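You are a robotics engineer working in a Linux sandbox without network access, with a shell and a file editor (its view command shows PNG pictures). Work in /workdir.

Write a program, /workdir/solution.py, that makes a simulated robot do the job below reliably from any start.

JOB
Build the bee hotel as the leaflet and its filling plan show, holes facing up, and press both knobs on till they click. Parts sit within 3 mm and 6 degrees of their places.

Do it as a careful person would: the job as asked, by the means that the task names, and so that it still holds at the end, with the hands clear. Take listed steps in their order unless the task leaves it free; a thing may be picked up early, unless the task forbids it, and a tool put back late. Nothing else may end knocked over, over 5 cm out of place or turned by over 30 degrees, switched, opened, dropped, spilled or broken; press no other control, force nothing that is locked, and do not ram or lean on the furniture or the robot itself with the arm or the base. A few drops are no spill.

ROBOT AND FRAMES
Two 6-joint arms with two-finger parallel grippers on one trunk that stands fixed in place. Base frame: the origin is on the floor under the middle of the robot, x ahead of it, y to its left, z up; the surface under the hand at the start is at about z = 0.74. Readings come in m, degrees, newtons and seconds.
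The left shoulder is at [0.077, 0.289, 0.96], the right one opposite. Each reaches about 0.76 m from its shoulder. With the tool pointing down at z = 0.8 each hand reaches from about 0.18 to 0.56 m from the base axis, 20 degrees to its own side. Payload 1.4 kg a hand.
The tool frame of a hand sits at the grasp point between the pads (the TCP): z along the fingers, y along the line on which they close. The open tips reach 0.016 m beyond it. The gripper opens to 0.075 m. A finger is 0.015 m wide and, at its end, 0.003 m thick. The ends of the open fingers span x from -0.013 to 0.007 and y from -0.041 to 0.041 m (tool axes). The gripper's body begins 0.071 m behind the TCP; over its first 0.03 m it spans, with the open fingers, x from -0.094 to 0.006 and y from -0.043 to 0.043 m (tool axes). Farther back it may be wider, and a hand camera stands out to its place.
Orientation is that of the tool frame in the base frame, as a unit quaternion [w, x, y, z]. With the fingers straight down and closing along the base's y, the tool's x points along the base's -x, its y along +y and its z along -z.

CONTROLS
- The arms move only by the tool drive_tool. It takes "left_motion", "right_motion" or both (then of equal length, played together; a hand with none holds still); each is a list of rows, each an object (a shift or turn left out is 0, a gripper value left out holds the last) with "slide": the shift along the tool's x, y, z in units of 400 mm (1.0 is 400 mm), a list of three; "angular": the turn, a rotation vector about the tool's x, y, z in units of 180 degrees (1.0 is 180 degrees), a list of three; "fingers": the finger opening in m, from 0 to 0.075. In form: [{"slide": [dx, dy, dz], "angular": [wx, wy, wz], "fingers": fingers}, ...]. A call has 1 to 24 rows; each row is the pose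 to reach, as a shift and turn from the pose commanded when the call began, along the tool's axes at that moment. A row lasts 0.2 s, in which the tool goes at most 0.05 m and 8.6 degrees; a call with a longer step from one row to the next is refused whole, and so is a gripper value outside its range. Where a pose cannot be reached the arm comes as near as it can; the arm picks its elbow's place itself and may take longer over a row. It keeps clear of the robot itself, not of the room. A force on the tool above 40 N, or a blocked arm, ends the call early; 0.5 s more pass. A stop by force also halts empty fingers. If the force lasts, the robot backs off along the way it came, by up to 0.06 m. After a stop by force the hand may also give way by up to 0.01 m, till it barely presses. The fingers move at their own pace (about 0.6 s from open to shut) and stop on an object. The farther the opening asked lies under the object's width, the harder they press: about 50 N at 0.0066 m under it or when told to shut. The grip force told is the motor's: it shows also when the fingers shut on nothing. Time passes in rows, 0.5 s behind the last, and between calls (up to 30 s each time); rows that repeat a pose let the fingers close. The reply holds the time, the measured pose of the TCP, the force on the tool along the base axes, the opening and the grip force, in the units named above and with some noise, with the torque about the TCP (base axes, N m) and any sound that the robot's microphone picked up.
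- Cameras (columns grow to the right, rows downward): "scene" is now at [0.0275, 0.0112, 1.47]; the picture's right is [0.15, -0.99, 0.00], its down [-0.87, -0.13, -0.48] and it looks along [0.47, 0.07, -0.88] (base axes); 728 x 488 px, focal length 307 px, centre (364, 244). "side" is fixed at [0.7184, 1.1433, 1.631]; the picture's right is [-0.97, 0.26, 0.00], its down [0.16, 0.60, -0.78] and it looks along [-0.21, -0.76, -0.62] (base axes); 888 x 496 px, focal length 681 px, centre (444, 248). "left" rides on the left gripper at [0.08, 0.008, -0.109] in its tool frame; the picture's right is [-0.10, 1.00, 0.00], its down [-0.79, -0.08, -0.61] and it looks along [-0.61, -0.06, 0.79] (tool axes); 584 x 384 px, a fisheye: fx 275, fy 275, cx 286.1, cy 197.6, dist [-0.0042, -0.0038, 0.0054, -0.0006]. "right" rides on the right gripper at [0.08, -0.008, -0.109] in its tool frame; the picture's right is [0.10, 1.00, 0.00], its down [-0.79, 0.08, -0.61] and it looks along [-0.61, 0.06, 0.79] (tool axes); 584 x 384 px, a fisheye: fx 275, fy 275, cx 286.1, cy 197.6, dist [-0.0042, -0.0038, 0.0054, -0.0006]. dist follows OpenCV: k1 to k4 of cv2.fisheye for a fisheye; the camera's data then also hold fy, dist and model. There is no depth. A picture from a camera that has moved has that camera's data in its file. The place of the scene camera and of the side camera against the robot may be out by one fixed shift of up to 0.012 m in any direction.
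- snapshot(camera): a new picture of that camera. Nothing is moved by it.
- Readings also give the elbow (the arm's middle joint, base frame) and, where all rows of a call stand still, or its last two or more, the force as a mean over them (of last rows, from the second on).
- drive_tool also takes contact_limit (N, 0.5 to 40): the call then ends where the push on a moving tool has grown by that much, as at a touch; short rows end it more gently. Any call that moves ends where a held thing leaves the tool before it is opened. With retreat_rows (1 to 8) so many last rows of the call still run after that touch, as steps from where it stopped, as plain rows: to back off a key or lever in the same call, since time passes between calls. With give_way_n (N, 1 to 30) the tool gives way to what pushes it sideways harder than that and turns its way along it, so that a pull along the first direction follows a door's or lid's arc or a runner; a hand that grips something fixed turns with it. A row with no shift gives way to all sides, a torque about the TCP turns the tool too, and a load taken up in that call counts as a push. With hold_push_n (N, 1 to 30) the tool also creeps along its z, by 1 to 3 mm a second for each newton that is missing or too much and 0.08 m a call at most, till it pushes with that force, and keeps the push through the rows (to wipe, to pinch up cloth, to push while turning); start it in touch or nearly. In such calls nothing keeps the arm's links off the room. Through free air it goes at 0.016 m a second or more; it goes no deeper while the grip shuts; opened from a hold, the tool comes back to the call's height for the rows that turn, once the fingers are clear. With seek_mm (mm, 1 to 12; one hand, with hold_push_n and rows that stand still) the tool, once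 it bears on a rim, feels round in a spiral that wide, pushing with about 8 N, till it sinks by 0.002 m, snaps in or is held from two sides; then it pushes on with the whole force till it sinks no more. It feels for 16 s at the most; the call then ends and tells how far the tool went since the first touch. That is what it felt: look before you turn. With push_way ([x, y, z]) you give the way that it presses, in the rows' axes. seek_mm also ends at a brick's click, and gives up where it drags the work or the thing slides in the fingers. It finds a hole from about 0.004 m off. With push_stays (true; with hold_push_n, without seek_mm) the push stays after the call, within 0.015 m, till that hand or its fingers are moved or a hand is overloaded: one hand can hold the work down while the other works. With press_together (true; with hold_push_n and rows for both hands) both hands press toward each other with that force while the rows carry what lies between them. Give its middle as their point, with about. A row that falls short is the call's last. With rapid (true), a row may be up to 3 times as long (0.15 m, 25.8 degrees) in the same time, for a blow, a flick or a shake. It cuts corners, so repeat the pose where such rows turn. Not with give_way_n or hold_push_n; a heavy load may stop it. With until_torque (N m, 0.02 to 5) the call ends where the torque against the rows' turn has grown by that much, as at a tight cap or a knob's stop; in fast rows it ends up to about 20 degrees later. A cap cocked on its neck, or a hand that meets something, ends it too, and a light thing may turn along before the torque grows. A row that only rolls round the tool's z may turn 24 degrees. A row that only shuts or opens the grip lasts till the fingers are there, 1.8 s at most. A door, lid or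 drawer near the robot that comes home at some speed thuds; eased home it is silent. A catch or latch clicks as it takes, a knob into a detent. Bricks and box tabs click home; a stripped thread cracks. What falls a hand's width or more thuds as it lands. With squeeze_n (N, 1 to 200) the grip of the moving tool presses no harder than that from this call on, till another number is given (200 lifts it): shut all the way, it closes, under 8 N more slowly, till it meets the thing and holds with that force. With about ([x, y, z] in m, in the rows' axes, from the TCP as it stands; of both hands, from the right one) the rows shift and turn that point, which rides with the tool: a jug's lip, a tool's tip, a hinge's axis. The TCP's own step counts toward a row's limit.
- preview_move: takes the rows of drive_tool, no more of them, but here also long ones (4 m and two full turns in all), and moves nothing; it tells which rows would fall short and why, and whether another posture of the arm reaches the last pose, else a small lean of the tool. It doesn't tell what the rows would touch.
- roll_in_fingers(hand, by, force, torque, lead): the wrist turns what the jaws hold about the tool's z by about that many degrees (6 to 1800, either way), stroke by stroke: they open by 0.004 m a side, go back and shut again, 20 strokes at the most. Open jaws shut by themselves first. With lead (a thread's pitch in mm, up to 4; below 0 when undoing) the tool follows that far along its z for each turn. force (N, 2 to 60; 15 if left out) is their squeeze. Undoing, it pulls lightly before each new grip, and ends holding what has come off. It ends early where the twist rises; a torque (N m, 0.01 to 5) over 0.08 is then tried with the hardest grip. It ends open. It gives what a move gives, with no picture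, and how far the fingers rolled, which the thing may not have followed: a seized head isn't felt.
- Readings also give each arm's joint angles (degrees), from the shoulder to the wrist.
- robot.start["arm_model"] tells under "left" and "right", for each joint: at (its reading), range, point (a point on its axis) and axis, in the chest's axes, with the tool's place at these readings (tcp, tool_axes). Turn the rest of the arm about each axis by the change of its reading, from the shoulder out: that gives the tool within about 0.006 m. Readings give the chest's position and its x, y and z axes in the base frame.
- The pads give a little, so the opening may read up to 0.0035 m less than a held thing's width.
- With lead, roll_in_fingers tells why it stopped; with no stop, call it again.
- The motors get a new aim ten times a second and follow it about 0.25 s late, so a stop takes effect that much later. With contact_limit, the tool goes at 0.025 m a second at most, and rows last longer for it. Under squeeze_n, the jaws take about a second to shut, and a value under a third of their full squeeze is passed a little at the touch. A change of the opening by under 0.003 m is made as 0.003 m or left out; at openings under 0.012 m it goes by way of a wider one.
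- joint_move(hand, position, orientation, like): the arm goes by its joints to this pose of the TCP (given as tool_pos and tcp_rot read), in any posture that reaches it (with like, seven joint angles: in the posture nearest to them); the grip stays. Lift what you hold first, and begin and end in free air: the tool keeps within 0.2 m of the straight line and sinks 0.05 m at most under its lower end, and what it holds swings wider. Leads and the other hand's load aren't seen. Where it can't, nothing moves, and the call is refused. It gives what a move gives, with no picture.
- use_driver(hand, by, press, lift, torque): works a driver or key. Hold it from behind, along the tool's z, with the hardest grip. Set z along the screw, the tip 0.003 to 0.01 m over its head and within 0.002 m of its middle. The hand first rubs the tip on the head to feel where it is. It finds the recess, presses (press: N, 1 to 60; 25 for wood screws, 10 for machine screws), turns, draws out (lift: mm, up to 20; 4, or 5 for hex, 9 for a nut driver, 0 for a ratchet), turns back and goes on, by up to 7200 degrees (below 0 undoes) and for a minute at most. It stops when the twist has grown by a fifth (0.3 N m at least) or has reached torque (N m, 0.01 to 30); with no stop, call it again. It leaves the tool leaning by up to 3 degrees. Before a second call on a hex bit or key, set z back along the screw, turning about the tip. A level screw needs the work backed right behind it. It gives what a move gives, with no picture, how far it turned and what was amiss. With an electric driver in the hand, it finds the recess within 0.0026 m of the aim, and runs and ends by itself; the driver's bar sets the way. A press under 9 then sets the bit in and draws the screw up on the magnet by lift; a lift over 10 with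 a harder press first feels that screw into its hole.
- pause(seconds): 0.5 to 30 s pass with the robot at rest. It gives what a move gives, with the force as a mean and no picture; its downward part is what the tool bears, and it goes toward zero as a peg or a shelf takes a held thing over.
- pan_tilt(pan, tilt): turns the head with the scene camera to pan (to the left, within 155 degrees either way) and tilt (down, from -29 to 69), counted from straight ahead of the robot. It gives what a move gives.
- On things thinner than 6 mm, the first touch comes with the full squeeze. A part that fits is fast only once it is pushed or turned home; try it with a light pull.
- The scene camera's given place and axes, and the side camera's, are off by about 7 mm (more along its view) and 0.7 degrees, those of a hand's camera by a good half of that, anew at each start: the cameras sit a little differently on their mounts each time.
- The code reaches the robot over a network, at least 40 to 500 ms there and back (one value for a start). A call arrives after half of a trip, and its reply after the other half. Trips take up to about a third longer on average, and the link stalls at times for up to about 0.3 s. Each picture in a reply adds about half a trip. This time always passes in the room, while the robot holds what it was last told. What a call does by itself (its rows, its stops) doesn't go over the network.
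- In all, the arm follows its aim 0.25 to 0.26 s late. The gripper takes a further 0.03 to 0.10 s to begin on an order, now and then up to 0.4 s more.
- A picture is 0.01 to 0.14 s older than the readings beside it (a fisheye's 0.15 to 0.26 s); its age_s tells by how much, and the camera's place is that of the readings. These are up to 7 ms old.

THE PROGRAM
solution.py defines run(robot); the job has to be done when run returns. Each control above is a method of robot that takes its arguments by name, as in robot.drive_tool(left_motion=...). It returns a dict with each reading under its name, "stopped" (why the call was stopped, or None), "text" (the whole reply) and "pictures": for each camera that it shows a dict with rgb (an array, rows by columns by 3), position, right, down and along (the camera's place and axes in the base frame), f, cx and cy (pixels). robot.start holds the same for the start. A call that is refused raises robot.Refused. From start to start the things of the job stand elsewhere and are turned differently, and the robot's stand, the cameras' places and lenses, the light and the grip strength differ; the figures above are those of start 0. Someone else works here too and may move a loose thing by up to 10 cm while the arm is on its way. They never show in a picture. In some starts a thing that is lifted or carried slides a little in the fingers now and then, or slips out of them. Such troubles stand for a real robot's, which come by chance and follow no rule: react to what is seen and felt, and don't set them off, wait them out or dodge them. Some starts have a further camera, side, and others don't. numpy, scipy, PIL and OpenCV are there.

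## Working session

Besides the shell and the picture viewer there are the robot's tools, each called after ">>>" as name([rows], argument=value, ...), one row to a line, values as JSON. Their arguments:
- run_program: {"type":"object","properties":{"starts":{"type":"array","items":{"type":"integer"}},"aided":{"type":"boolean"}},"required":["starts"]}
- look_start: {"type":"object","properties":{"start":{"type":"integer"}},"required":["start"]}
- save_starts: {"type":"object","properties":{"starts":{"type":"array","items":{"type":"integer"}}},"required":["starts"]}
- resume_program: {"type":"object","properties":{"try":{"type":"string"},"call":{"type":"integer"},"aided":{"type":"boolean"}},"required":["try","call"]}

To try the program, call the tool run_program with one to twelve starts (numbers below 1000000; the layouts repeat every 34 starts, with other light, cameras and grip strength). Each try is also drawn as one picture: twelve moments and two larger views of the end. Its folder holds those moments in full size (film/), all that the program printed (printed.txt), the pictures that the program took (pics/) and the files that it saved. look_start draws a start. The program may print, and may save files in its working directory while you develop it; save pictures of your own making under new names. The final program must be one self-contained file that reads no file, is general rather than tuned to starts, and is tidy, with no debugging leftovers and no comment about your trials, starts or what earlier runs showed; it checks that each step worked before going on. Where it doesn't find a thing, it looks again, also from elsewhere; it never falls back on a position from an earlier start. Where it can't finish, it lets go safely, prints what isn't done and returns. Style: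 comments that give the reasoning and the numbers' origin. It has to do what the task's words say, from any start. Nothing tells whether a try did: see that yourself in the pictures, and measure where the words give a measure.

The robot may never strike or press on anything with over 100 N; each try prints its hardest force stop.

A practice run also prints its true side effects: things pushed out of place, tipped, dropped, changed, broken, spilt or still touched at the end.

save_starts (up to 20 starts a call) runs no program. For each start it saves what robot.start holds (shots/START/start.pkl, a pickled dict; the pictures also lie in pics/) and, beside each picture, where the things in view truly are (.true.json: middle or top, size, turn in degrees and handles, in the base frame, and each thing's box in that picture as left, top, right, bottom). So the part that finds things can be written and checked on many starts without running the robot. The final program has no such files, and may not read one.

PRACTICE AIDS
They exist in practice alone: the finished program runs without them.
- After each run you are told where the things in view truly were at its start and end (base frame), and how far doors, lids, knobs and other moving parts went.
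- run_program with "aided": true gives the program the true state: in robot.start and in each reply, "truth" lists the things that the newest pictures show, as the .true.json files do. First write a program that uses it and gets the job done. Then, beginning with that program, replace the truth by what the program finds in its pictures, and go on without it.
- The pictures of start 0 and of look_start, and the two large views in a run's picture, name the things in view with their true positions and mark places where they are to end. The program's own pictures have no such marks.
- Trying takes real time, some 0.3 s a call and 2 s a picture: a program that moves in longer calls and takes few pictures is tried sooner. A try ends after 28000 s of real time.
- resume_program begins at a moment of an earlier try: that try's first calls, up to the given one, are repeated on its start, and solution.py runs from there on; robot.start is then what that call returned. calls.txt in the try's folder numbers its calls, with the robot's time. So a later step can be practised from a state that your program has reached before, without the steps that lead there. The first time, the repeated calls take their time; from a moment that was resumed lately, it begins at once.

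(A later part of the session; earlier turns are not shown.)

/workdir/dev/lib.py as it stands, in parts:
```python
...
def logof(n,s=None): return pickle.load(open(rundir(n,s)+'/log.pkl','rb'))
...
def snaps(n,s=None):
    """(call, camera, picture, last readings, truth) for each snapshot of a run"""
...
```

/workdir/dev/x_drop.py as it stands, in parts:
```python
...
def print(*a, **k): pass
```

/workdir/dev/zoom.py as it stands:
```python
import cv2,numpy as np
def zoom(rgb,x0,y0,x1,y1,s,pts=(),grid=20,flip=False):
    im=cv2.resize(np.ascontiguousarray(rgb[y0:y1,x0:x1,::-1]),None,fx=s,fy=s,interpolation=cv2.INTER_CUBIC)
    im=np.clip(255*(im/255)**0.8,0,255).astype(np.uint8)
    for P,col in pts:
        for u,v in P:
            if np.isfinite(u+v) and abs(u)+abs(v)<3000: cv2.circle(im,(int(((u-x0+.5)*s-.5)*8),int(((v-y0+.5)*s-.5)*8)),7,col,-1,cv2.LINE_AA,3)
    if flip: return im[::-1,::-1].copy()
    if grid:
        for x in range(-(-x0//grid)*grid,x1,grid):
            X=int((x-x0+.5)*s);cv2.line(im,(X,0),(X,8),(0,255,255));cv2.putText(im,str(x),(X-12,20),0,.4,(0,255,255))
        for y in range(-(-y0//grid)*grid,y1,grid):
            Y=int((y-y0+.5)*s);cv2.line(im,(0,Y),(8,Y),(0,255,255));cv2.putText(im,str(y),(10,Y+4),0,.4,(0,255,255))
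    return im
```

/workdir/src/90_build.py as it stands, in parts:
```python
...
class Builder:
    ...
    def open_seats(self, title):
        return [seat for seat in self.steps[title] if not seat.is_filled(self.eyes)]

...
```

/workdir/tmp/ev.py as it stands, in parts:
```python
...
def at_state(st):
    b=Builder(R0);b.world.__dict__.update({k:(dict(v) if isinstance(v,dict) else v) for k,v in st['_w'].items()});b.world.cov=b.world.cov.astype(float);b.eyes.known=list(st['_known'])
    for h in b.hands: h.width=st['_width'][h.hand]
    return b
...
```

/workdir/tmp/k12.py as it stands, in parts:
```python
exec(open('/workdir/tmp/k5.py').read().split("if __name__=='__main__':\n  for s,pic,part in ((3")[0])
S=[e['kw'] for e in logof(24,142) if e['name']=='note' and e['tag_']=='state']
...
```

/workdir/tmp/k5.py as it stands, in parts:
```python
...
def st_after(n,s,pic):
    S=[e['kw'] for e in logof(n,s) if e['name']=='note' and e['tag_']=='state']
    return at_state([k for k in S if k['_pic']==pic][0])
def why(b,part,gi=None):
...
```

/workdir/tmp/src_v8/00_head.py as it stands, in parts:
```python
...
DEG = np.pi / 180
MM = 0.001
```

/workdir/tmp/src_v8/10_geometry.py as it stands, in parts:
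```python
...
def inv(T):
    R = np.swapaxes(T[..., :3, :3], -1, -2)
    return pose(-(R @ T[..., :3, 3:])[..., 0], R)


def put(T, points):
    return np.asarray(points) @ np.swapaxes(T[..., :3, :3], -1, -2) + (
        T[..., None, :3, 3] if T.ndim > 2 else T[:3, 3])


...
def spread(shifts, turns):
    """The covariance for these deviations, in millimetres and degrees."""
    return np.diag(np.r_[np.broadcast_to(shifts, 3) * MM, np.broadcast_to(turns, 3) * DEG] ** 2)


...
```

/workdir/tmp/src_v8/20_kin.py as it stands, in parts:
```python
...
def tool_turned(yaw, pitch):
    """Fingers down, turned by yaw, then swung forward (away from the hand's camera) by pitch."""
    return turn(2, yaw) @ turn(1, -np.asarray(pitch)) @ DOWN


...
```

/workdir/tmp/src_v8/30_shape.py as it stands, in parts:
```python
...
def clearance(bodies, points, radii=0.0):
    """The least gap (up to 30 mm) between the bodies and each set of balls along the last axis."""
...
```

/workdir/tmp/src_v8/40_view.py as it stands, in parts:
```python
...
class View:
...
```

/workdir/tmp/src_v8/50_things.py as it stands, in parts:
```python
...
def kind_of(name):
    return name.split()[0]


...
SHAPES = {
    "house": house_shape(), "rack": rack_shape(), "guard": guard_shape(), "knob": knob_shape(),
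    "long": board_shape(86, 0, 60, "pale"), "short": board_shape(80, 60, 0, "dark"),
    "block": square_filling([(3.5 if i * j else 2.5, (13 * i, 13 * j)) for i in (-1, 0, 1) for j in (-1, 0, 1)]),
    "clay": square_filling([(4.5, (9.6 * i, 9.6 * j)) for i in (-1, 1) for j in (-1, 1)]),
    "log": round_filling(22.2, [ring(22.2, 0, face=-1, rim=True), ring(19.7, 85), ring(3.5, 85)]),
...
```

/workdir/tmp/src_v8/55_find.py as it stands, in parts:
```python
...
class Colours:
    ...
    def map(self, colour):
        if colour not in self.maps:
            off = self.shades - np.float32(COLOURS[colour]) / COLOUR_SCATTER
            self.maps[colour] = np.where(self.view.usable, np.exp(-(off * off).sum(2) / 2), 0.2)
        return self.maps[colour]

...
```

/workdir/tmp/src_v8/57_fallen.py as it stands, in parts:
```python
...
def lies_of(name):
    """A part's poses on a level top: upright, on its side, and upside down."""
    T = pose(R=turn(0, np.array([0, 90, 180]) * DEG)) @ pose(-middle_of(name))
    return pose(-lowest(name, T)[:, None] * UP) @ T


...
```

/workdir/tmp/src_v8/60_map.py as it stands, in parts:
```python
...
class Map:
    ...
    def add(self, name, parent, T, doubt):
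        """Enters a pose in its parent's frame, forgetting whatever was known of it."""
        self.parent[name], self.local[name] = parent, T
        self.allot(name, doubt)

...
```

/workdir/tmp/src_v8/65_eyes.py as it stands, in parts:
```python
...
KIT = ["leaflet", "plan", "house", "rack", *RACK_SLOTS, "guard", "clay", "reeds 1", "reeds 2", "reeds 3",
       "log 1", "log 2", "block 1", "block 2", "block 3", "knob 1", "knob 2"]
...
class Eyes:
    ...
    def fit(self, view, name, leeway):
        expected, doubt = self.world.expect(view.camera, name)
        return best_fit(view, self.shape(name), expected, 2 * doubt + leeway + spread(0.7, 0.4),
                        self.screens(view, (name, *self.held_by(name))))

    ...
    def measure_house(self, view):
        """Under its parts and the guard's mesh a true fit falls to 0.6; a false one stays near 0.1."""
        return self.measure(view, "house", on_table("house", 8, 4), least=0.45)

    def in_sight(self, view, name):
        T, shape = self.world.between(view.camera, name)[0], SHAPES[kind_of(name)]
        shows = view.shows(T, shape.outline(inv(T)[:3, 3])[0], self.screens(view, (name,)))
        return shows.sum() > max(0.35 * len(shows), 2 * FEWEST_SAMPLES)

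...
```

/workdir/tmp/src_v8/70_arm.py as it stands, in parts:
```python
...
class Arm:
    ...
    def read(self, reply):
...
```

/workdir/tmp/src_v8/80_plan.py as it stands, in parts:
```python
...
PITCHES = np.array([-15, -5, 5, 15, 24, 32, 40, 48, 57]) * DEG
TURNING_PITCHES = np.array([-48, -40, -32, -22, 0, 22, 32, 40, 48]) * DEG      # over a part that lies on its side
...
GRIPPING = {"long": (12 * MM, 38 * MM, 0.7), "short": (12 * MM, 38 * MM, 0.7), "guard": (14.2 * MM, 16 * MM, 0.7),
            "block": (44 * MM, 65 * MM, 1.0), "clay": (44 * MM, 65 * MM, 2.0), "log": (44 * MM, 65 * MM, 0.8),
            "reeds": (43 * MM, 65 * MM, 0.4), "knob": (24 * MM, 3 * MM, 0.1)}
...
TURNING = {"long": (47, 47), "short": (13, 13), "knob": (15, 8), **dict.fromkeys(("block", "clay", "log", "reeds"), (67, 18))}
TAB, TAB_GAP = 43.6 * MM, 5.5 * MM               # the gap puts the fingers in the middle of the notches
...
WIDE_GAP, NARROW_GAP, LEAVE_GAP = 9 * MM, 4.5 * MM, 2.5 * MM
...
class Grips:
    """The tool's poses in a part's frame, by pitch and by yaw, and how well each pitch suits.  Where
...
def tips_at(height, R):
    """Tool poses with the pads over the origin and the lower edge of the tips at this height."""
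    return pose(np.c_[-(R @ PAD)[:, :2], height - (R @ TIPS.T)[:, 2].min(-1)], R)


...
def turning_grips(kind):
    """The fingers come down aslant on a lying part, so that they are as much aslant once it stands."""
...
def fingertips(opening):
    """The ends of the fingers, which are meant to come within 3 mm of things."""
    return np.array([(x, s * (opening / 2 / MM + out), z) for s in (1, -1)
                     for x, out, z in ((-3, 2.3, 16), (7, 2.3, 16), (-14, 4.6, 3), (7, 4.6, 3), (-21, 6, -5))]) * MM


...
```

```bash
cd /workdir; export OMP_NUM_THREADS=1; python3 dev/show.py 25 130 451 464 | cut -c1-140; python3 dev/show.py 25 137 | tail -42 | cut -c1-140; python3 dev/show.py 24 130 | grep -A45 "choose knob 2" | head -48 | cut -c1-140
```

```text
451 choose knob 2 hand=0 pitch=24.0 i=4 n=9 take=13.7 leave=11.8 to=house lie=1.0
454 p100l knob2:1.00
456 p101l knob2:1.00
458 grip knob 2 width=22.9 [1.0 -1.3 -0.5 0.0 0.3 0.4]
461 p102l knob2:0.66
461 held knob 2 loose=True [0.9 -0.3 1.5 -1.9 -3.2 0.0]
461 p102l house:0.78
461 hover sides=(1, 1) room=-4.6
463 p103l knob2:0.88
463 held knob 2 loose=True [2.0 -1.1 0.7 -4.0 -6.9 0.0]
463 p103l house:0.74
464 trim trim=[-0.7 -4.5 9.3 -5.7 0.2 1.9]
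464 at knob 2 [-14.7 17.5 15.1 0.3 0.2 -0.1] force=[-6.5 7.6 -1.2]
423 at knob 1 [-0.3 -0.2 -0.8 -0.2 0.0 -0.1] force=[-1.3 0.3 10.9]
424 HEARD snap
424 at knob 1 [-0.4 -0.1 -2.4 -0.1 0.1 -0.1] force=[0.1 -1.0 13.6]
428 p93l house:0.77 knob1:1.00
428 placed knob 1 [0.4 0.2 0.5 0.0 0.1 0.0]
433 choose knob 2 hand=0 pitch=32.0 i=5 n=9 take=13.5 leave=9.5 to=house lie=1.0
436 p95l knob2:1.00
438 p96l knob2:0.98
440 grip knob 2 width=22.5 [-1.8 0.9 -0.4 -0.3 -0.4 -0.4]
443 p97l knob2:0.81
443 held knob 2 loose=False [0.2 0.3 0.3 0.0 -0.0 -0.0]
443 p97l house:0.83
443 hover sides=(1, 1) room=15.8
445 p98l knob2:0.75
445 held knob 2 loose=True [-1.9 0.3 0.4 0.0 7.8 -0.0]
445 p98l house:0.81
447 trim trim=[1.7 -1.2 3.4 0.4 -0.4 1.0]
447 at knob 2 [-0.2 -2.2 17.2 -0.1 -0.2 -0.2] force=[-1.5 2.2 0.6]
448 at knob 2 [-0.4 -1.5 12.9 -0.3 -0.4 -0.2] force=[-0.4 -0.1 4.2]
448 wiggle 
450 at knob 2 [-2.3 0.4 11.5 0.1 0.0 -0.0] force=[5.6 -6.1 0.3]
450 wiggle 
453 at knob 2 [-0.5 1.1 11.9 -0.2 0.1 -0.1] force=[4.5 -6.2 0.8]
453 retry 
456 p99l knob2:0.88
456 held knob 2 loose=False [0.0 -0.1 1.1 0.0 -0.1 0.0]
456 p99l house:0.83
456 hover sides=(1, -1) room=10.0
458 p100l knob2:0.76
458 held knob 2 loose=True [-3.0 0.1 0.4 0.0 11.4 -0.0]
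458 p100l house:0.83
461 trim trim=[-0.0 0.3 -2.2 6.3 0.2 -0.9]
461 at knob 2 [0.9 -1.1 16.3 -0.4 -0.2 0.1] force=[-1.7 1.7 1.4]
462 at knob 2 [0.5 1.1 10.6 0.1 0.2 0.2] force=[0.5 -0.4 4.0]
462 wiggle 
464 at knob 2 [-1.0 2.5 7.6 0.4 0.4 0.1] force=[-3.2 4.7 0.5]
466 at knob 2 [-1.5 2.7 0.8 0.6 0.4 -0.1] force=[-2.1 4.2 5.0]
467 at knob 2 [-2.1 3.0 -0.6 0.8 0.5 -0.0] force=[0.9 1.0 10.3]
468 HEARD snap
468 at knob 2 [-2.5 3.1 -4.1 0.8 0.4 -0.2] force=[-1.7 2.9 12.5]
472 p101l house:0.79 knob2:0.98
472 placed knob 2 [0.1 0.2 -0.4 0.1 0.0 -0.0]
439 choose knob 2 hand=0 pitch=24.0 i=4 n=9 take=13.7 leave=11.1 to=house lie=1.0
442 p95l knob2:1.00
444 p96l knob2:1.00
446 grip knob 2 width=22.6 [0.8 0.6 1.1 -0.2 0.1 0.1]
449 p97l knob2:0.88
449 held knob 2 loose=True [0.5 0.4 0.8 3.4 -0.0 0.0]
449 p97l house:0.83
449 hover sides=(1, 1) room=15.6
451 p98l knob2:0.72
451 held knob 2 loose=False [0.3 -0.2 1.2 -0.0 -0.0 0.0]
451 p98l house:0.81
452 trim trim=[1.2 7.0 -12.6 12.8 -2.1 -2.4]
452 at knob 2 [0.4 -1.5 16.9 -0.5 -0.5 0.2] force=[-4.1 3.8 -0.6]
453 at knob 2 [-0.5 -0.4 16.3 -0.2 -0.3 0.0] force=[2.8 -2.1 0.7]
453 wiggle 
456 at knob 2 [2.4 3.0 12.8 0.2 0.1 0.0] force=[2.9 -3.6 0.7]
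457 at knob 2 [2.1 2.1 11.2 -0.5 -0.3 0.2] force=[-2.2 3.1 1.2]
457 wiggle 
461 at knob 2 [-1.1 -1.3 11.1 0.2 0.1 -0.8] force=[6.5 -6.7 2.1]
461 retry 
464 p99l knob2:0.77
464 held knob 2 loose=True [0.0 -0.6 1.5 -3.5 -0.0 0.0]
464 p99l house:0.73
464 hover sides=(1, -1) room=-12.1
466 p100l knob2:0.55
466 held knob 2 loose=False [0.1 -0.1 0.0 -0.0 -0.0 0.0]
466 p100l house:0.67
467 trim trim=[-0.1 14.6 -15.4 14.6 0.2 -0.2]
467 at knob 2 [-4.3 4.6 19.2 -0.6 -0.5 0.0] force=[-10.5 10.0 -3.7]
468 at knob 2 [-4.2 5.2 13.0 0.4 0.2 -0.0] force=[-7.3 6.8 2.9]
468 wiggle 
470 at knob 2 [-4.9 2.9 12.7 -0.2 0.3 -0.1] force=[3.6 -2.5 5.5]
470 wiggle 
472 at knob 2 [-5.9 3.2 12.6 -0.1 0.6 -0.4] force=[3.3 -3.1 6.5]
472 retry 
473 SETBACK this grip on knob 2 does not suit its place
475 p101l knob2:0.82
475 held knob 2 loose=False [-0.0 -0.1 1.1 -0.1 0.0 -0.0]
475 hover sides=(1, 1) room=3.6
477 p102l knob2:0.85
477 held knob 2 loose=False [0.4 0.1 1.6 -0.1 -0.0 0.0]
478 trim trim=[0.2 1.2 2.3 -5.9 -0.5 1.4]
478 at knob 2 [-0.4 0.1 6.2 0.1 0.2 -0.1] force=[0.4 1.4 1.7]
479 at knob 2 [0.3 -0.1 -3.3 0.1 -0.0 -0.1] force=[-0.7 0.9 3.2]
482 p103l knob2:1.00
482 placed knob 2 [0.7 0.4 -0.1 -0.0 0.0 0.0]
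487 choose knob 2 hand=0 pitch=24.0 i=4 n=9 take=11.7 leave=10.5 to=house lie=1.0
490 p105l knob2:1.00
```

```bash
cd /workdir; export OMP_NUM_THREADS=1; cat tmp/k13.py; cat dev/lib.py | head -40; sed -n 1,30p tmp/ev.py
```

```text
exec(open('/workdir/dev/lib.py').read())
rows=[]
for n in (18,19,20,21,22,23,24):
  for d in glob.glob(f'/workdir/runs/{n:03d}_start*'):
    try:L=pickle.load(open(d+'/log.pkl','rb'))
    except Exception: continue
    cur=None;rd=None
    for e in L:
        if e['name']!='note':
            if 'rep' in e and 'left_width' in e['rep']: rd=e['rep']
            continue
        k,t=e['kw'],e['tag_']
        if t=='choose':
            cur=None
            if isinstance(k.get('to','house'),str): cur=dict(n=n,s=d.split('start')[1],kind=kind_of(k['part']),hand=['left','right'][k['hand']],pitch=k['pitch'],w=0,R=0,q=None,trim=None)
        elif cur is None: continue
        elif t=='trim' and cur['q'] is None: cur['q']=inverse(cur['hand'],toolof(rd,cur['hand']))/DEG;cur['trim']=k['trim']/10;rows.append(cur)
        elif t=='wiggle': cur['w']+=1
        elif t=='retry': cur['R']+=1
pickle.dump(rows,open('/workdir/tmp/ins.pkl','wb'))
for kinds in (('knob',),('guard',),('long',),('short',),('block','clay'),('log','reeds')):
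    print(kinds,end=': ')
    for lo,hi in ((-80,-45),(-45,-35),(-35,-20),(-20,0),(0,90)):
        R=[r for r in rows if r['kind'] in kinds and lo<=r['q'][2]<hi]
        if R: print(f"[{lo},{hi}) n={len(R)} w={np.mean([r['w']>0 for r in R]):.2f} R={sum(r['R']>0 for r in R)}",end=' | ')
    print()
for lo,hi in ((-80,-45),(-45,-35),(-35,-20),(-20,0),(0,90)):
    R=[r for r in rows if lo<=r['q'][2]<hi];print(lo,hi,np.std([r['trim'] for r in R],0).round(2))
for r in rows:
    if r['R']: print(r['n'],r['s'],r['kind'],r['R'],round(r['pitch']),r['q'].round(),r['trim'].round(1))
# dev helpers on top of the src modules
import glob,pickle,json,time,sys,os
for _f in sorted(glob.glob('/workdir/src/*.py')): exec(compile(open(_f).read(),_f,'exec'))
exec(open('/workdir/dev/zoom.py').read())
sys.path.insert(0,'/workdir/dev'); from mont import mont
from scipy.spatial import cKDTree
np.set_printoptions(precision=4,suppress=True,linewidth=170)
def rundir(n,s=None): return glob.glob(f'/workdir/runs/{n:03d}_start{"*" if s is None else s}')[0]
def logof(n,s=None): return pickle.load(open(rundir(n,s)+'/log.pkl','rb'))
def truth(s):
    th={}
    for f in glob.glob(f'/workdir/shots/{s}/pics/*.true.json'):
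        for t in json.load(open(f))['things']: th[(t['name'],tuple(t['centre']))]=t
    return list(th.values())
def shot(s): return pickle.load(open(f'/workdir/shots/{s}/start.pkl','rb'))
def snaps(n,s=None):
    """(call, camera, picture, last readings, truth) for each snapshot of a run"""
    L=logof(n,s);d=rundir(n,s);out=[]
    if 'tag' in L[0]:
        for i,e in enumerate(L):
            if 'left_width' in e: rd=e
            if i and e['pics']:
                for c,p in e['pics'].items(): out.append((i,c,p,rd,e.get('truth')))
        return out
    F=sorted((f for f in glob.glob(d+'/pics/*.png') if not os.path.basename(f).startswith('000')),key=lambda f:int(os.path.basename(f).split('_')[0]))
    for i,e in enumerate(L):
        if 'rep' not in e: continue
        if 'left_width' in e['rep']: rd=e['rep']
        if e['name']=='snapshot':
            for c,p in e['rep']['pictures'].items():
                f=F.pop(0) if F else None
                if f and c in f: out.append((i,c,dict(p,rgb=cv2.imread(f)[...,::-1].copy()),rd,e['rep'].get('truth')))
    return out
def toolof(rd,h):
    w,x,y,z=rd[h+'_tcp_rot'];return pose(rd[h+'_tool_pos'],Rotation.from_quat([x,y,z,w]).as_matrix())
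def tpose(t): return pose([t['centre'][0],t['centre'][1],t['foot_top_z'][0]],turn(2,t.get('yaw',0)*DEG))
def over(view,fits,s=1.5,crop=None,flip=True):
    P=[(f.pixels[f.on_edge],(0,255,0)) for f in fits if hasattr(f,'pixels')]+[(f.pixels[~f.on_edge],(0,0,255)) for f in fits if hasattr(f,'pixels')]
    H,W=view.usable.shape;b=(0,0,W,H)
    if crop:
exec(open('/workdir/tmp/t.py').read().split("if __name__=='__main__':\n    print([x")[0])
cv2.setNumThreads(1)
R0=Replay(22,0)
def at_state(st):
    b=Builder(R0);b.world.__dict__.update({k:(dict(v) if isinstance(v,dict) else v) for k,v in st['_w'].items()});b.world.cov=b.world.cov.astype(float);b.eyes.known=list(st['_known'])
    for h in b.hands: h.width=st['_width'][h.hand]
    return b
def clues_of(b,name,pic,cam,before=None):
    v=View(pic,cam+' camera');c=Colours(v,b.world.pose(v.camera),before and View(before))
    if name in b.eyes.known: b.eyes.known.remove(name)
    for sh,T in b.eyes.bodies(['robot']): c.claim(sh,T)
    if cam!='scene': c.claim(gripper_shape(0.075)[0],b.world.pose(cam))
    return Clues(c,name,b.eyes.screens(v,()))
def one(c):
    name=c['name'];t=time.time();h,p,st=c['close'][0];b=at_state(st);true=np.array(c['true']['centre']);rng=np.random.default_rng(1)
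    sc=clues_of(at_state(c['state']),name,c['scene'],'scene',c['before']);cl=clues_of(b,name,p,h)
    P,_=fallen_poses(name,[sc],b.eyes.bodies(),c['at'],False,rng);e0=np.linalg.norm(put(P[0],middle_of(name))-true)/MM
    inview=cl.view.usable[cl.view.index(cl.view.project(put(cl.back,true)))];rows=[]
    for flat in (True,False):
        for T,score in zip(*fallen_poses(name,[sc,cl],b.eyes.bodies(),c['at'],flat,rng)):
            doubt=on_table(name,4,6,T) if flat else spread(4,5)
            ex,cd=b.world.expect_at(cl.view.camera,T);fit=Fit(cl.view,SHAPES[kind_of(name)],ex,doubt+cd,cl.screens);U=inv(cl.back)@fit.pose
            f2=Fit(sc.view,SHAPES[kind_of(name)],sc.back@U,spread(2.5,1.5),sc.screens)
            rows.append((flat,score,fit.match,cl.support(fit),f2.match,sc.support(f2),np.linalg.norm(put(U,middle_of(name))-true)/MM,np.arccos(np.clip(U[2,2],-1,1))/DEG,U,fit.pose))
    return dict(id=c['id'],name=name,true=c['true'],e0=e0,inview=inview,rows=rows,time=time.time()-t)
if __name__=='__main__':
    import multiprocessing as mp
    C=[c for c in pickle.load(open('/workdir/tmp/cases.pkl','rb')) if len(sys.argv)<2 or kind_of(c['name']) in sys.argv[1]]
    with mp.Pool(2) as p: R=p.map(one,C,1)
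    pickle.dump(R,open('/workdir/tmp/ev.pkl','wb'));print(np.mean([r['time'] for r in R]))
```

```bash
cd /workdir; export OMP_NUM_THREADS=1; sed -i 's/for n in (18,19,20,21,22,23,24)/for n in (19,20,21,24,25)/; s/((-80,-45),(-45,-35),(-35,-20),(-20,0),(0,90))/((-80,-45),(-45,-40),(-40,-35),(-35,-30),(-30,-20),(-20,90))/g' tmp/k13.py; python3 tmp/k13.py | grep -v "25 138" | cut -c1-250
```

```text
('knob',): [-80,-45) n=2 w=1.00 R=0 | [-45,-40) n=10 w=0.70 R=2 | [-40,-35) n=12 w=0.58 R=0 | [-35,-30) n=1 w=1.00 R=0 | [-30,-20) n=12 w=0.25 R=1 | [-20,90) n=46 w=0.33 R=1 | 
('guard',): [-80,-45) n=1 w=0.00 R=0 | [-45,-40) n=3 w=0.67 R=0 | [-40,-35) n=2 w=1.00 R=0 | [-35,-30) n=5 w=0.20 R=0 | [-30,-20) n=8 w=0.50 R=0 | [-20,90) n=21 w=0.19 R=0 | 
('long',): [-20,90) n=96 w=0.05 R=3 | 
('short',): [-40,-35) n=2 w=0.50 R=0 | [-35,-30) n=2 w=0.50 R=0 | [-30,-20) n=14 w=0.21 R=0 | [-20,90) n=73 w=0.10 R=0 | 
('block', 'clay'): [-30,-20) n=5 w=0.40 R=0 | [-20,90) n=172 w=0.07 R=1 | 
('log', 'reeds'): [-35,-30) n=1 w=0.00 R=0 | [-30,-20) n=15 w=0.20 R=1 | [-20,90) n=217 w=0.16 R=26 | 
-80 -45 [0.06 0.32 0.34 0.21 0.04 0.15]
-45 -40 [0.05 0.35 0.65 0.52 0.15 0.09]
-40 -35 [0.07 0.19 0.5  0.39 0.17 0.15]
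-35 -30 [0.06 0.16 0.48 0.48 0.1  0.14]
-30 -20 [0.07 0.16 0.35 0.28 0.16 0.13]
-20 90 [0.08 0.32 0.44 0.58 0.24 0.15]
19 104 long 4 5 [ 38.   9.  30. -56. -14.  51.] [-0.1 -0.   0.1 -0.3  0.2 -0. ]
19 104 long 4 5 [ 36.  11.  32. -60. -12.  53.] [-0.1 -0.2  0.2 -0.4  0.  -0. ]
19 102 block 1 15 [-37.  39. -18. -44.   6.  37.] [-0.  -0.  -0.6  0.7  0.   0.1]
19 105 log 1 40 [-39.  38.  -4. -79. -11.   4.] [-0.1  0.2 -0.4  0.4 -0.1  0.2]
24 149 long 1 5 [ 57.  43. -17. -38. -17.  38.] [-0.1 -0.  -0.3  0.1  0.1  0.2]
24 130 knob 2 24 [-48.  53. -43. -32.  -3. -10.] [ 0.1  0.7 -1.3  1.3 -0.2 -0.2]
24 130 knob 2 24 [-49.  53. -44. -30.   3.   4.] [ 0.   0.3  0.5 -0.3 -0.1  0. ]
24 138 knob 4 5 [ 16.  46.  -1. -50.   5. 113.] [-0.5 -0.4  2.9  6.5 -0.8 -0.5]
25 137 knob 1 32 [-55.  44. -21. -63.   6.   4.] [ 0.2 -0.1  0.3  0.  -0.   0.1]
25 132 log 1 24 [ 36.  40. -22. -41.  -3. -39.] [ 0.  -0.1 -0.2  0.4 -0.3  0.1]
```

```bash
cd /workdir; export OMP_NUM_THREADS=1; cat > tmp/k18.py <<'E'
exec(open('/workdir/tmp/k5.py').read().split("if __name__=='__main__':\n  for s,pic,part in ((3")[0])
def st_next(n,s,pic): return st_after(n,s,pic)
def across(kind):
    lie=lies_of(kind)[1];P=np.tile(PITCHES[:7],2)
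    return Grips(kind, inv(lie)@tips_at(3*MM,tool_turned(np.repeat([0,180],7)*DEG,P)),60*MM,-0.03*abs(P/DEG-15)-2,(7.5*MM,NARROW_GAP))
_rg=rescue_grips
rescue_grips=lambda kind: _rg(kind)+[across(kind)]
for n,s,pic,part in ((25,136,16,'long 1'),(25,136,19,'long 1'),(25,136,22,'long 1'),(25,136,30,'long 1'),(23,3,21,'long 2'),(23,4,16,'long 2'),(23,8,33,'long 1')):
    b=st_after(n,s,pic)
    if part not in b.eyes.known: b.eyes.known.append(part)
    R=sorted(why(b,part),reverse=True)
    for g in ('g1','g3'):
        for m,t in [r for r in R if r[1].startswith(g)][:2]: print('   ',round(m),t)
E
python3 tmp/k18.py
```

```text
long 1 mid [ 303. -177.  758.] z [-0.83  0.12 -0.55] x [-0.13 -0.99 -0.02] low -5.4
    -4 g1 r i2 joint 34 tips -0.7(long 1) empty 11 loaded 11(rack) part 3
    -8 g1 l i14 joint -1 tips 5.3(long 1) empty -8 loaded -4(robot) part 1
    -23 g3 l i2 joint 27 tips -4.6(robot) empty -7 loaded 2(robot) part 3
    -23 g3 l i3 joint 46 tips -4.6(robot) empty -8 loaded -8(log 2) part 3
long 1 mid [ 302. -178.  761.] z [-0.84  0.11 -0.54] x [ 0.13  0.99 -0.01] low -0.6
    -4 g1 r i2 joint 36 tips -0.7(long 1) empty 13 loaded 13(rack) part 2
    -6 g1 l i14 joint -1 tips 5.3(long 1) empty -6 loaded -3(robot) part -0
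    -6 g3 r i9 joint 9 tips -1.2(robot) empty -6 loaded -5(log 2) part 2
    -6 g3 l i5 joint 57 tips -1.2(robot) empty -2 loaded -2(log 2) part 2
long 1 mid [ 302. -178.  761.] z [-0.86  0.11 -0.49] x [-0.12 -0.99 -0.  ] low 0.4
    -2 g1 l i14 joint -1 tips 5.3(long 1) empty -0 loaded 1(log 2) part -2
    -2 g1 r i3 joint 29 tips 3.4(long 1) empty -2 loaded -2(robot) part 1
    -1 g3 l i2 joint 24 tips -0.2(robot) empty 0 loaded 10(log 2) part 1
    -1 g3 l i5 joint 60 tips -0.2(robot) empty -0 loaded -0(log 2) part 1
long 1 mid [ 305. -177.  762.] z [-0.85  0.12 -0.52] x [0.13 0.99 0.01] low 0.6
    -1 g1 l i14 joint -1 tips 5.3(long 1) empty -1 loaded 1(log 2) part 2
    -3 g1 r i3 joint 28 tips 3.4(long 1) empty -3 loaded -3(robot) part 5
    0 g3 l i5 joint 59 tips 0.4(robot) empty -0 loaded -0(house) part 5
    -1 g3 l i2 joint 26 tips 0.4(robot) empty -1 loaded 10(robot) part 5
long 2 mid [ 328. -470.  766.] z [ 0.9   0.43 -0.01] x [-0.43  0.9  -0.01] low 18.7
    3 g1 r i3 joint 7 tips 1.8(short 1) empty 7 loaded 7(short 1) part 3
    3 g1 r i16 joint 31 tips 2.9(rack) empty 5 loaded 5(short 1) part 3
    -26 g3 r i12 joint 23 tips -5.1(short 1) empty -3 loaded -6(short 1) part 3
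    -26 g3 r i7 joint 27 tips -5.2(short 1) empty -3 loaded -6(short 1) part 3
long 2 mid [ 310. -200.  759.] z [-0.96  0.29  0.03] x [-0.28 -0.95  0.16] low -1.7
    15 g1 r i4 joint 43 tips 5.3(long 2) empty 24 loaded 24(rack) part 15
    1 g1 r i3 joint 26 tips 3.4(long 2) empty 2 loaded 1(short 1) part 15
    11 g3 r i11 joint 28 tips 6.8(long 2) empty 11 loaded 14(short 1) part 15
    10 g3 r i10 joint 34 tips 6.8(long 2) empty 10 loaded 10(house) part 15
long 1 mid [ 237. -329.  759.] z [-0.86 -0.14 -0.49] x [ 0.14 -0.99  0.05] low -5.3
    -18 g1 r i0 joint 32 tips -3.7(long 1) empty 4 loaded 4(rack) part 34
    -22 g1 r i1 joint 24 tips -4.5(long 1) empty -12 loaded -12(robot) part 34
    -38 g3 l i6 joint 17 tips -1.8(robot) empty -38 loaded -28(robot) part 34
    -48 g3 r i0 joint 2 tips -1.8(robot) empty -48 loaded -18(robot) part 34
```

```bash
cd /workdir; export OMP_NUM_THREADS=1; cat > tmp/k19.py <<'E'
exec(open('/workdir/dev/lib.py').read())
np.set_printoptions(precision=1,suppress=True,linewidth=200)
for kind,hs in (('long',(47,50,53)),('short',(13,10,7))):
  for h in hs:
    TURNING[kind]=(h,h);turning_grips.cache_clear();g=turning_grips(kind)
    print(kind,h,clearance([(SHAPES[kind],np.eye(4))],put(g.poses[:,0],fingertips(g.width+2*TAB_GAP)))/MM)
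print(g.poses[:,0,2,2])
print(np.tile(TURNING_PITCHES,2)/DEG)
E
python3 tmp/k19.py; sed -n 1,200p src/30_shape.py | grep -n "def clearance" -A22
```

```text
long 47 [-3.7 -4.5 -0.7  3.4  4.3  4.3  4.3  4.3  4.3  4.3  4.3  4.3  4.3  4.3  4.3  4.3  4.3  4.3]
long 50 [-2.3 -3.  -0.7  3.7  4.3  4.3  4.3  4.3  4.3  4.6  5.   5.3  5.6  4.3  4.3  4.3  4.3  4.3]
long 53 [ 0.7 -0.  -0.3  3.7  4.3  4.7  4.7  4.6  4.5  6.3  6.6  6.6  6.6  4.3  4.3  4.3  4.3  4.3]
short 13 [ 4.3  4.3  4.3  4.3  4.3  4.3  4.3  4.3  4.3 -3.7 -4.5 -0.7  3.4  4.3  4.3  4.3  4.3  4.3]
short 10 [ 4.6  5.   5.3  5.6  4.3  4.3  4.3  4.3  4.3 -2.3 -3.  -0.7  3.7  4.3  4.3  4.3  4.3  4.3]
short 7 [ 6.3  6.6  6.6  6.6  4.3  4.3  4.3  4.3  4.3  0.7 -0.  -0.3  3.7  4.3  4.7  4.7  4.6  4.5]
[ 0.7  0.6  0.5  0.4 -0.  -0.4 -0.5 -0.6 -0.7 -0.7 -0.6 -0.5 -0.4 -0.   0.4  0.5  0.6  0.7]
[-48. -40. -32. -22.   0.  22.  32.  40.  48. -48. -40. -32. -22.   0.  22.  32.  40.  48.]
86:def clearance(bodies, points, radii=0.0):
87-    """The least gap (up to 30 mm) between the bodies and each set of balls along the last axis."""
88-    gaps, reach = np.full(points.shape[:-1], 30 * MM) + radii, np.max(radii) + 30 * MM
89-    for shape, T in bodies:
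90-        corners = put(T, shape.corners)
91-        near = ((points > corners.min(0) - reach) & (points < corners.max(0) + reach)).all(-1)
92-        if near.any():
93-            local = put(inv(T), points[near])
94-            gaps[near] = np.min([gaps[near]] + [solid.gaps(local) for solid in shape.bulk], 0)
95-    return (gaps - radii).min(-1)
96-
97-
98-class Shape:
99-    """Solids, marks drawn on them, turned parts given as (centre, profile of radius and z), and
100-    sheer solids, which hide nothing but must not be hit."""
101-
102-    def __init__(self, solids, marks=(), turned=(), sheer=()):
103-        self.solids, self.turned = solids, turned
104-        self.planes = stack_planes([solid.planes for solid in solids])
105-        self.bulk = [*solids, *sheer]
106-        self.corners = np.vstack([solid.corners for solid in self.bulk])
107-        stuffs = np.array([solid.stuff for solid in solids] + [""])
108-        edges = list(marks)
```

```bash
cd /workdir; export OMP_NUM_THREADS=1; cat > tmp/k20.py <<'E'
exec(open('/workdir/tmp/k5.py').read().split("if __name__=='__main__':\n  for s,pic,part in ((3")[0])
np.set_printoptions(precision=2,suppress=True,linewidth=200)
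def job(a):
    n,s=a;L=logof(n,s);S={e['kw']['_pic']:e['kw'] for e in L if e['name']=='note' and e['tag_']=='state'};P=snaps(n,s);out=[];pic=0;pics=[]
    for e in L:
        if e['name']=='snapshot': pic+=1
        if e['name']=='note' and e['tag_']=='placed': pics.append((pic,e['kw']['part']))
    for pic,part in pics:
        if pic+1 not in S or P[pic-1][1]=='scene': continue
        b=at_state(S[pic]);view=View(P[pic-1][2],P[pic-1][1]+' camera');b.eyes.measure_house(view)
        for title,seats in b.steps.items():
            opn=b.open_seats(title)
            if opn:
                for seat in opn:
                    if seat.snaps: continue
                    name=[k for k in KIT if kind_of(k)==seat.kind and b.world.parent.get(k)!='house'][0]
                    if name in b.eyes.known: b.eyes.known.remove(name)
                    b.world.add(name,'house',seat.pose,spread(1,1))
                    if b.eyes.in_sight(view,name): out.append((seat.kind,b.eyes.fit(view,name,0).match,b.eyes.fit(view,name,spread((2,2,10),3)).match))
                break
    return out
if __name__=='__main__':
    import multiprocessing as mp
    with mp.Pool(2) as p: R=sum(p.map(job,[(25,s) for s in (132,137,142)]+[(24,s) for s in (149,159,130)],1),[])
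    for k in GRIPPING:
        v=np.array([r[1:] for r in R if r[0]==k])
        if len(v): print(k,len(v),np.percentile(v,[50,90,100],axis=0).T)
E
python3 tmp/k20.py
```

```text
Still running in the background as job /tmp/bash_jobs.1000/6ebae078618f (pid 11078).
```

```bash
cat /tmp/bash_jobs.1000/6ebae078618f/stdout /tmp/bash_jobs.1000/6ebae078618f/stderr | tail -20; ps aux --sort=-%cpu | head -5 | cut -c1-200; cat /workdir/dev/ed.py
```

```text
USER       PID %CPU %MEM    VSZ   RSS TTY      STAT START   TIME COMMAND
root         1  0.5  0.3  68128 14840 ?        S<Ll Dec27   4:19 /process_api --firecracker-init --addr 0.0.0.0:2024 --max-ws-buffer-size 32768 --block-local-connections --log-vsock-port 5002 --contro
root        51  0.5  0.0      0     0 ?        S    Dec27   4:15 [kswapd0]
import os
os.chdir('/workdir')
def sub(f,a,b,c=1):
    f=[x for x in os.listdir('src') if x.startswith(str(f))][0];f='src/'+f
    s=open(f).read(); assert a in s,(f,a); open(f,'w').write(s.replace(a,b,c))
def between(f,a,b,new):
    f=[x for x in os.listdir('src') if x.startswith(str(f))][0];f='src/'+f
    s=open(f).read(); i=s.index(a); j=s.index(b,i) if b else len(s); open(f,'w').write(s[:i]+new+s[j:])
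```

```bash
kill -- -$(cat /tmp/bash_jobs.1000/6ebae078618f/pid); cd /workdir; export OMP_NUM_THREADS=1; free -m | head -2; python3 - <<'E'
s=open('tmp/k20.py').read()
s=s.replace("    with mp.Pool(2) as p: R=sum(p.map(job,[(25,s) for s in (132,137,142)]+[(24,s) for s in (149,159,130)],1),[])","    R=sum(map(job,[(25,s) for s in (132,137,142)]+[(24,s) for s in (149,159)]),[])")
s=s.replace("    for pic,part in pics:\n","    for pic,part in pics:\n        import gc;gc.collect()\n")
open('tmp/k20.py','w').write(s)
E
timeout 500 /usr/bin/env python3 tmp/k20.py; du -sh runs/025_start138/log.pkl runs/025_start132/log.pkl; df -h /workdir | tail -1
```

```text
               total        used        free      shared  buff/cache   available
Mem:            3984        2254        1807          13          93        1730
long 5 [[0.13 0.18 0.21]
 [0.2  0.28 0.32]]
short 6 [[0.08 0.13 0.16]
 [0.14 0.19 0.2 ]]
guard 5 [[0.31 0.35 0.37]
 [0.3  0.49 0.51]]
block 30 [[0.29 0.4  0.43]
 [0.39 0.45 0.75]]
clay 11 [[0.31 0.37 0.38]
 [0.48 0.61 0.63]]
log 10 [[0.15 0.25 0.3 ]
 [0.28 0.35 0.4 ]]
reeds 27 [[0.14 0.32 0.34]
 [0.23 0.37 0.5 ]]
88M	runs/025_start138/log.pkl
13M	runs/025_start132/log.pkl
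/dev/vda        252G  8.6G   73G  11% /
```

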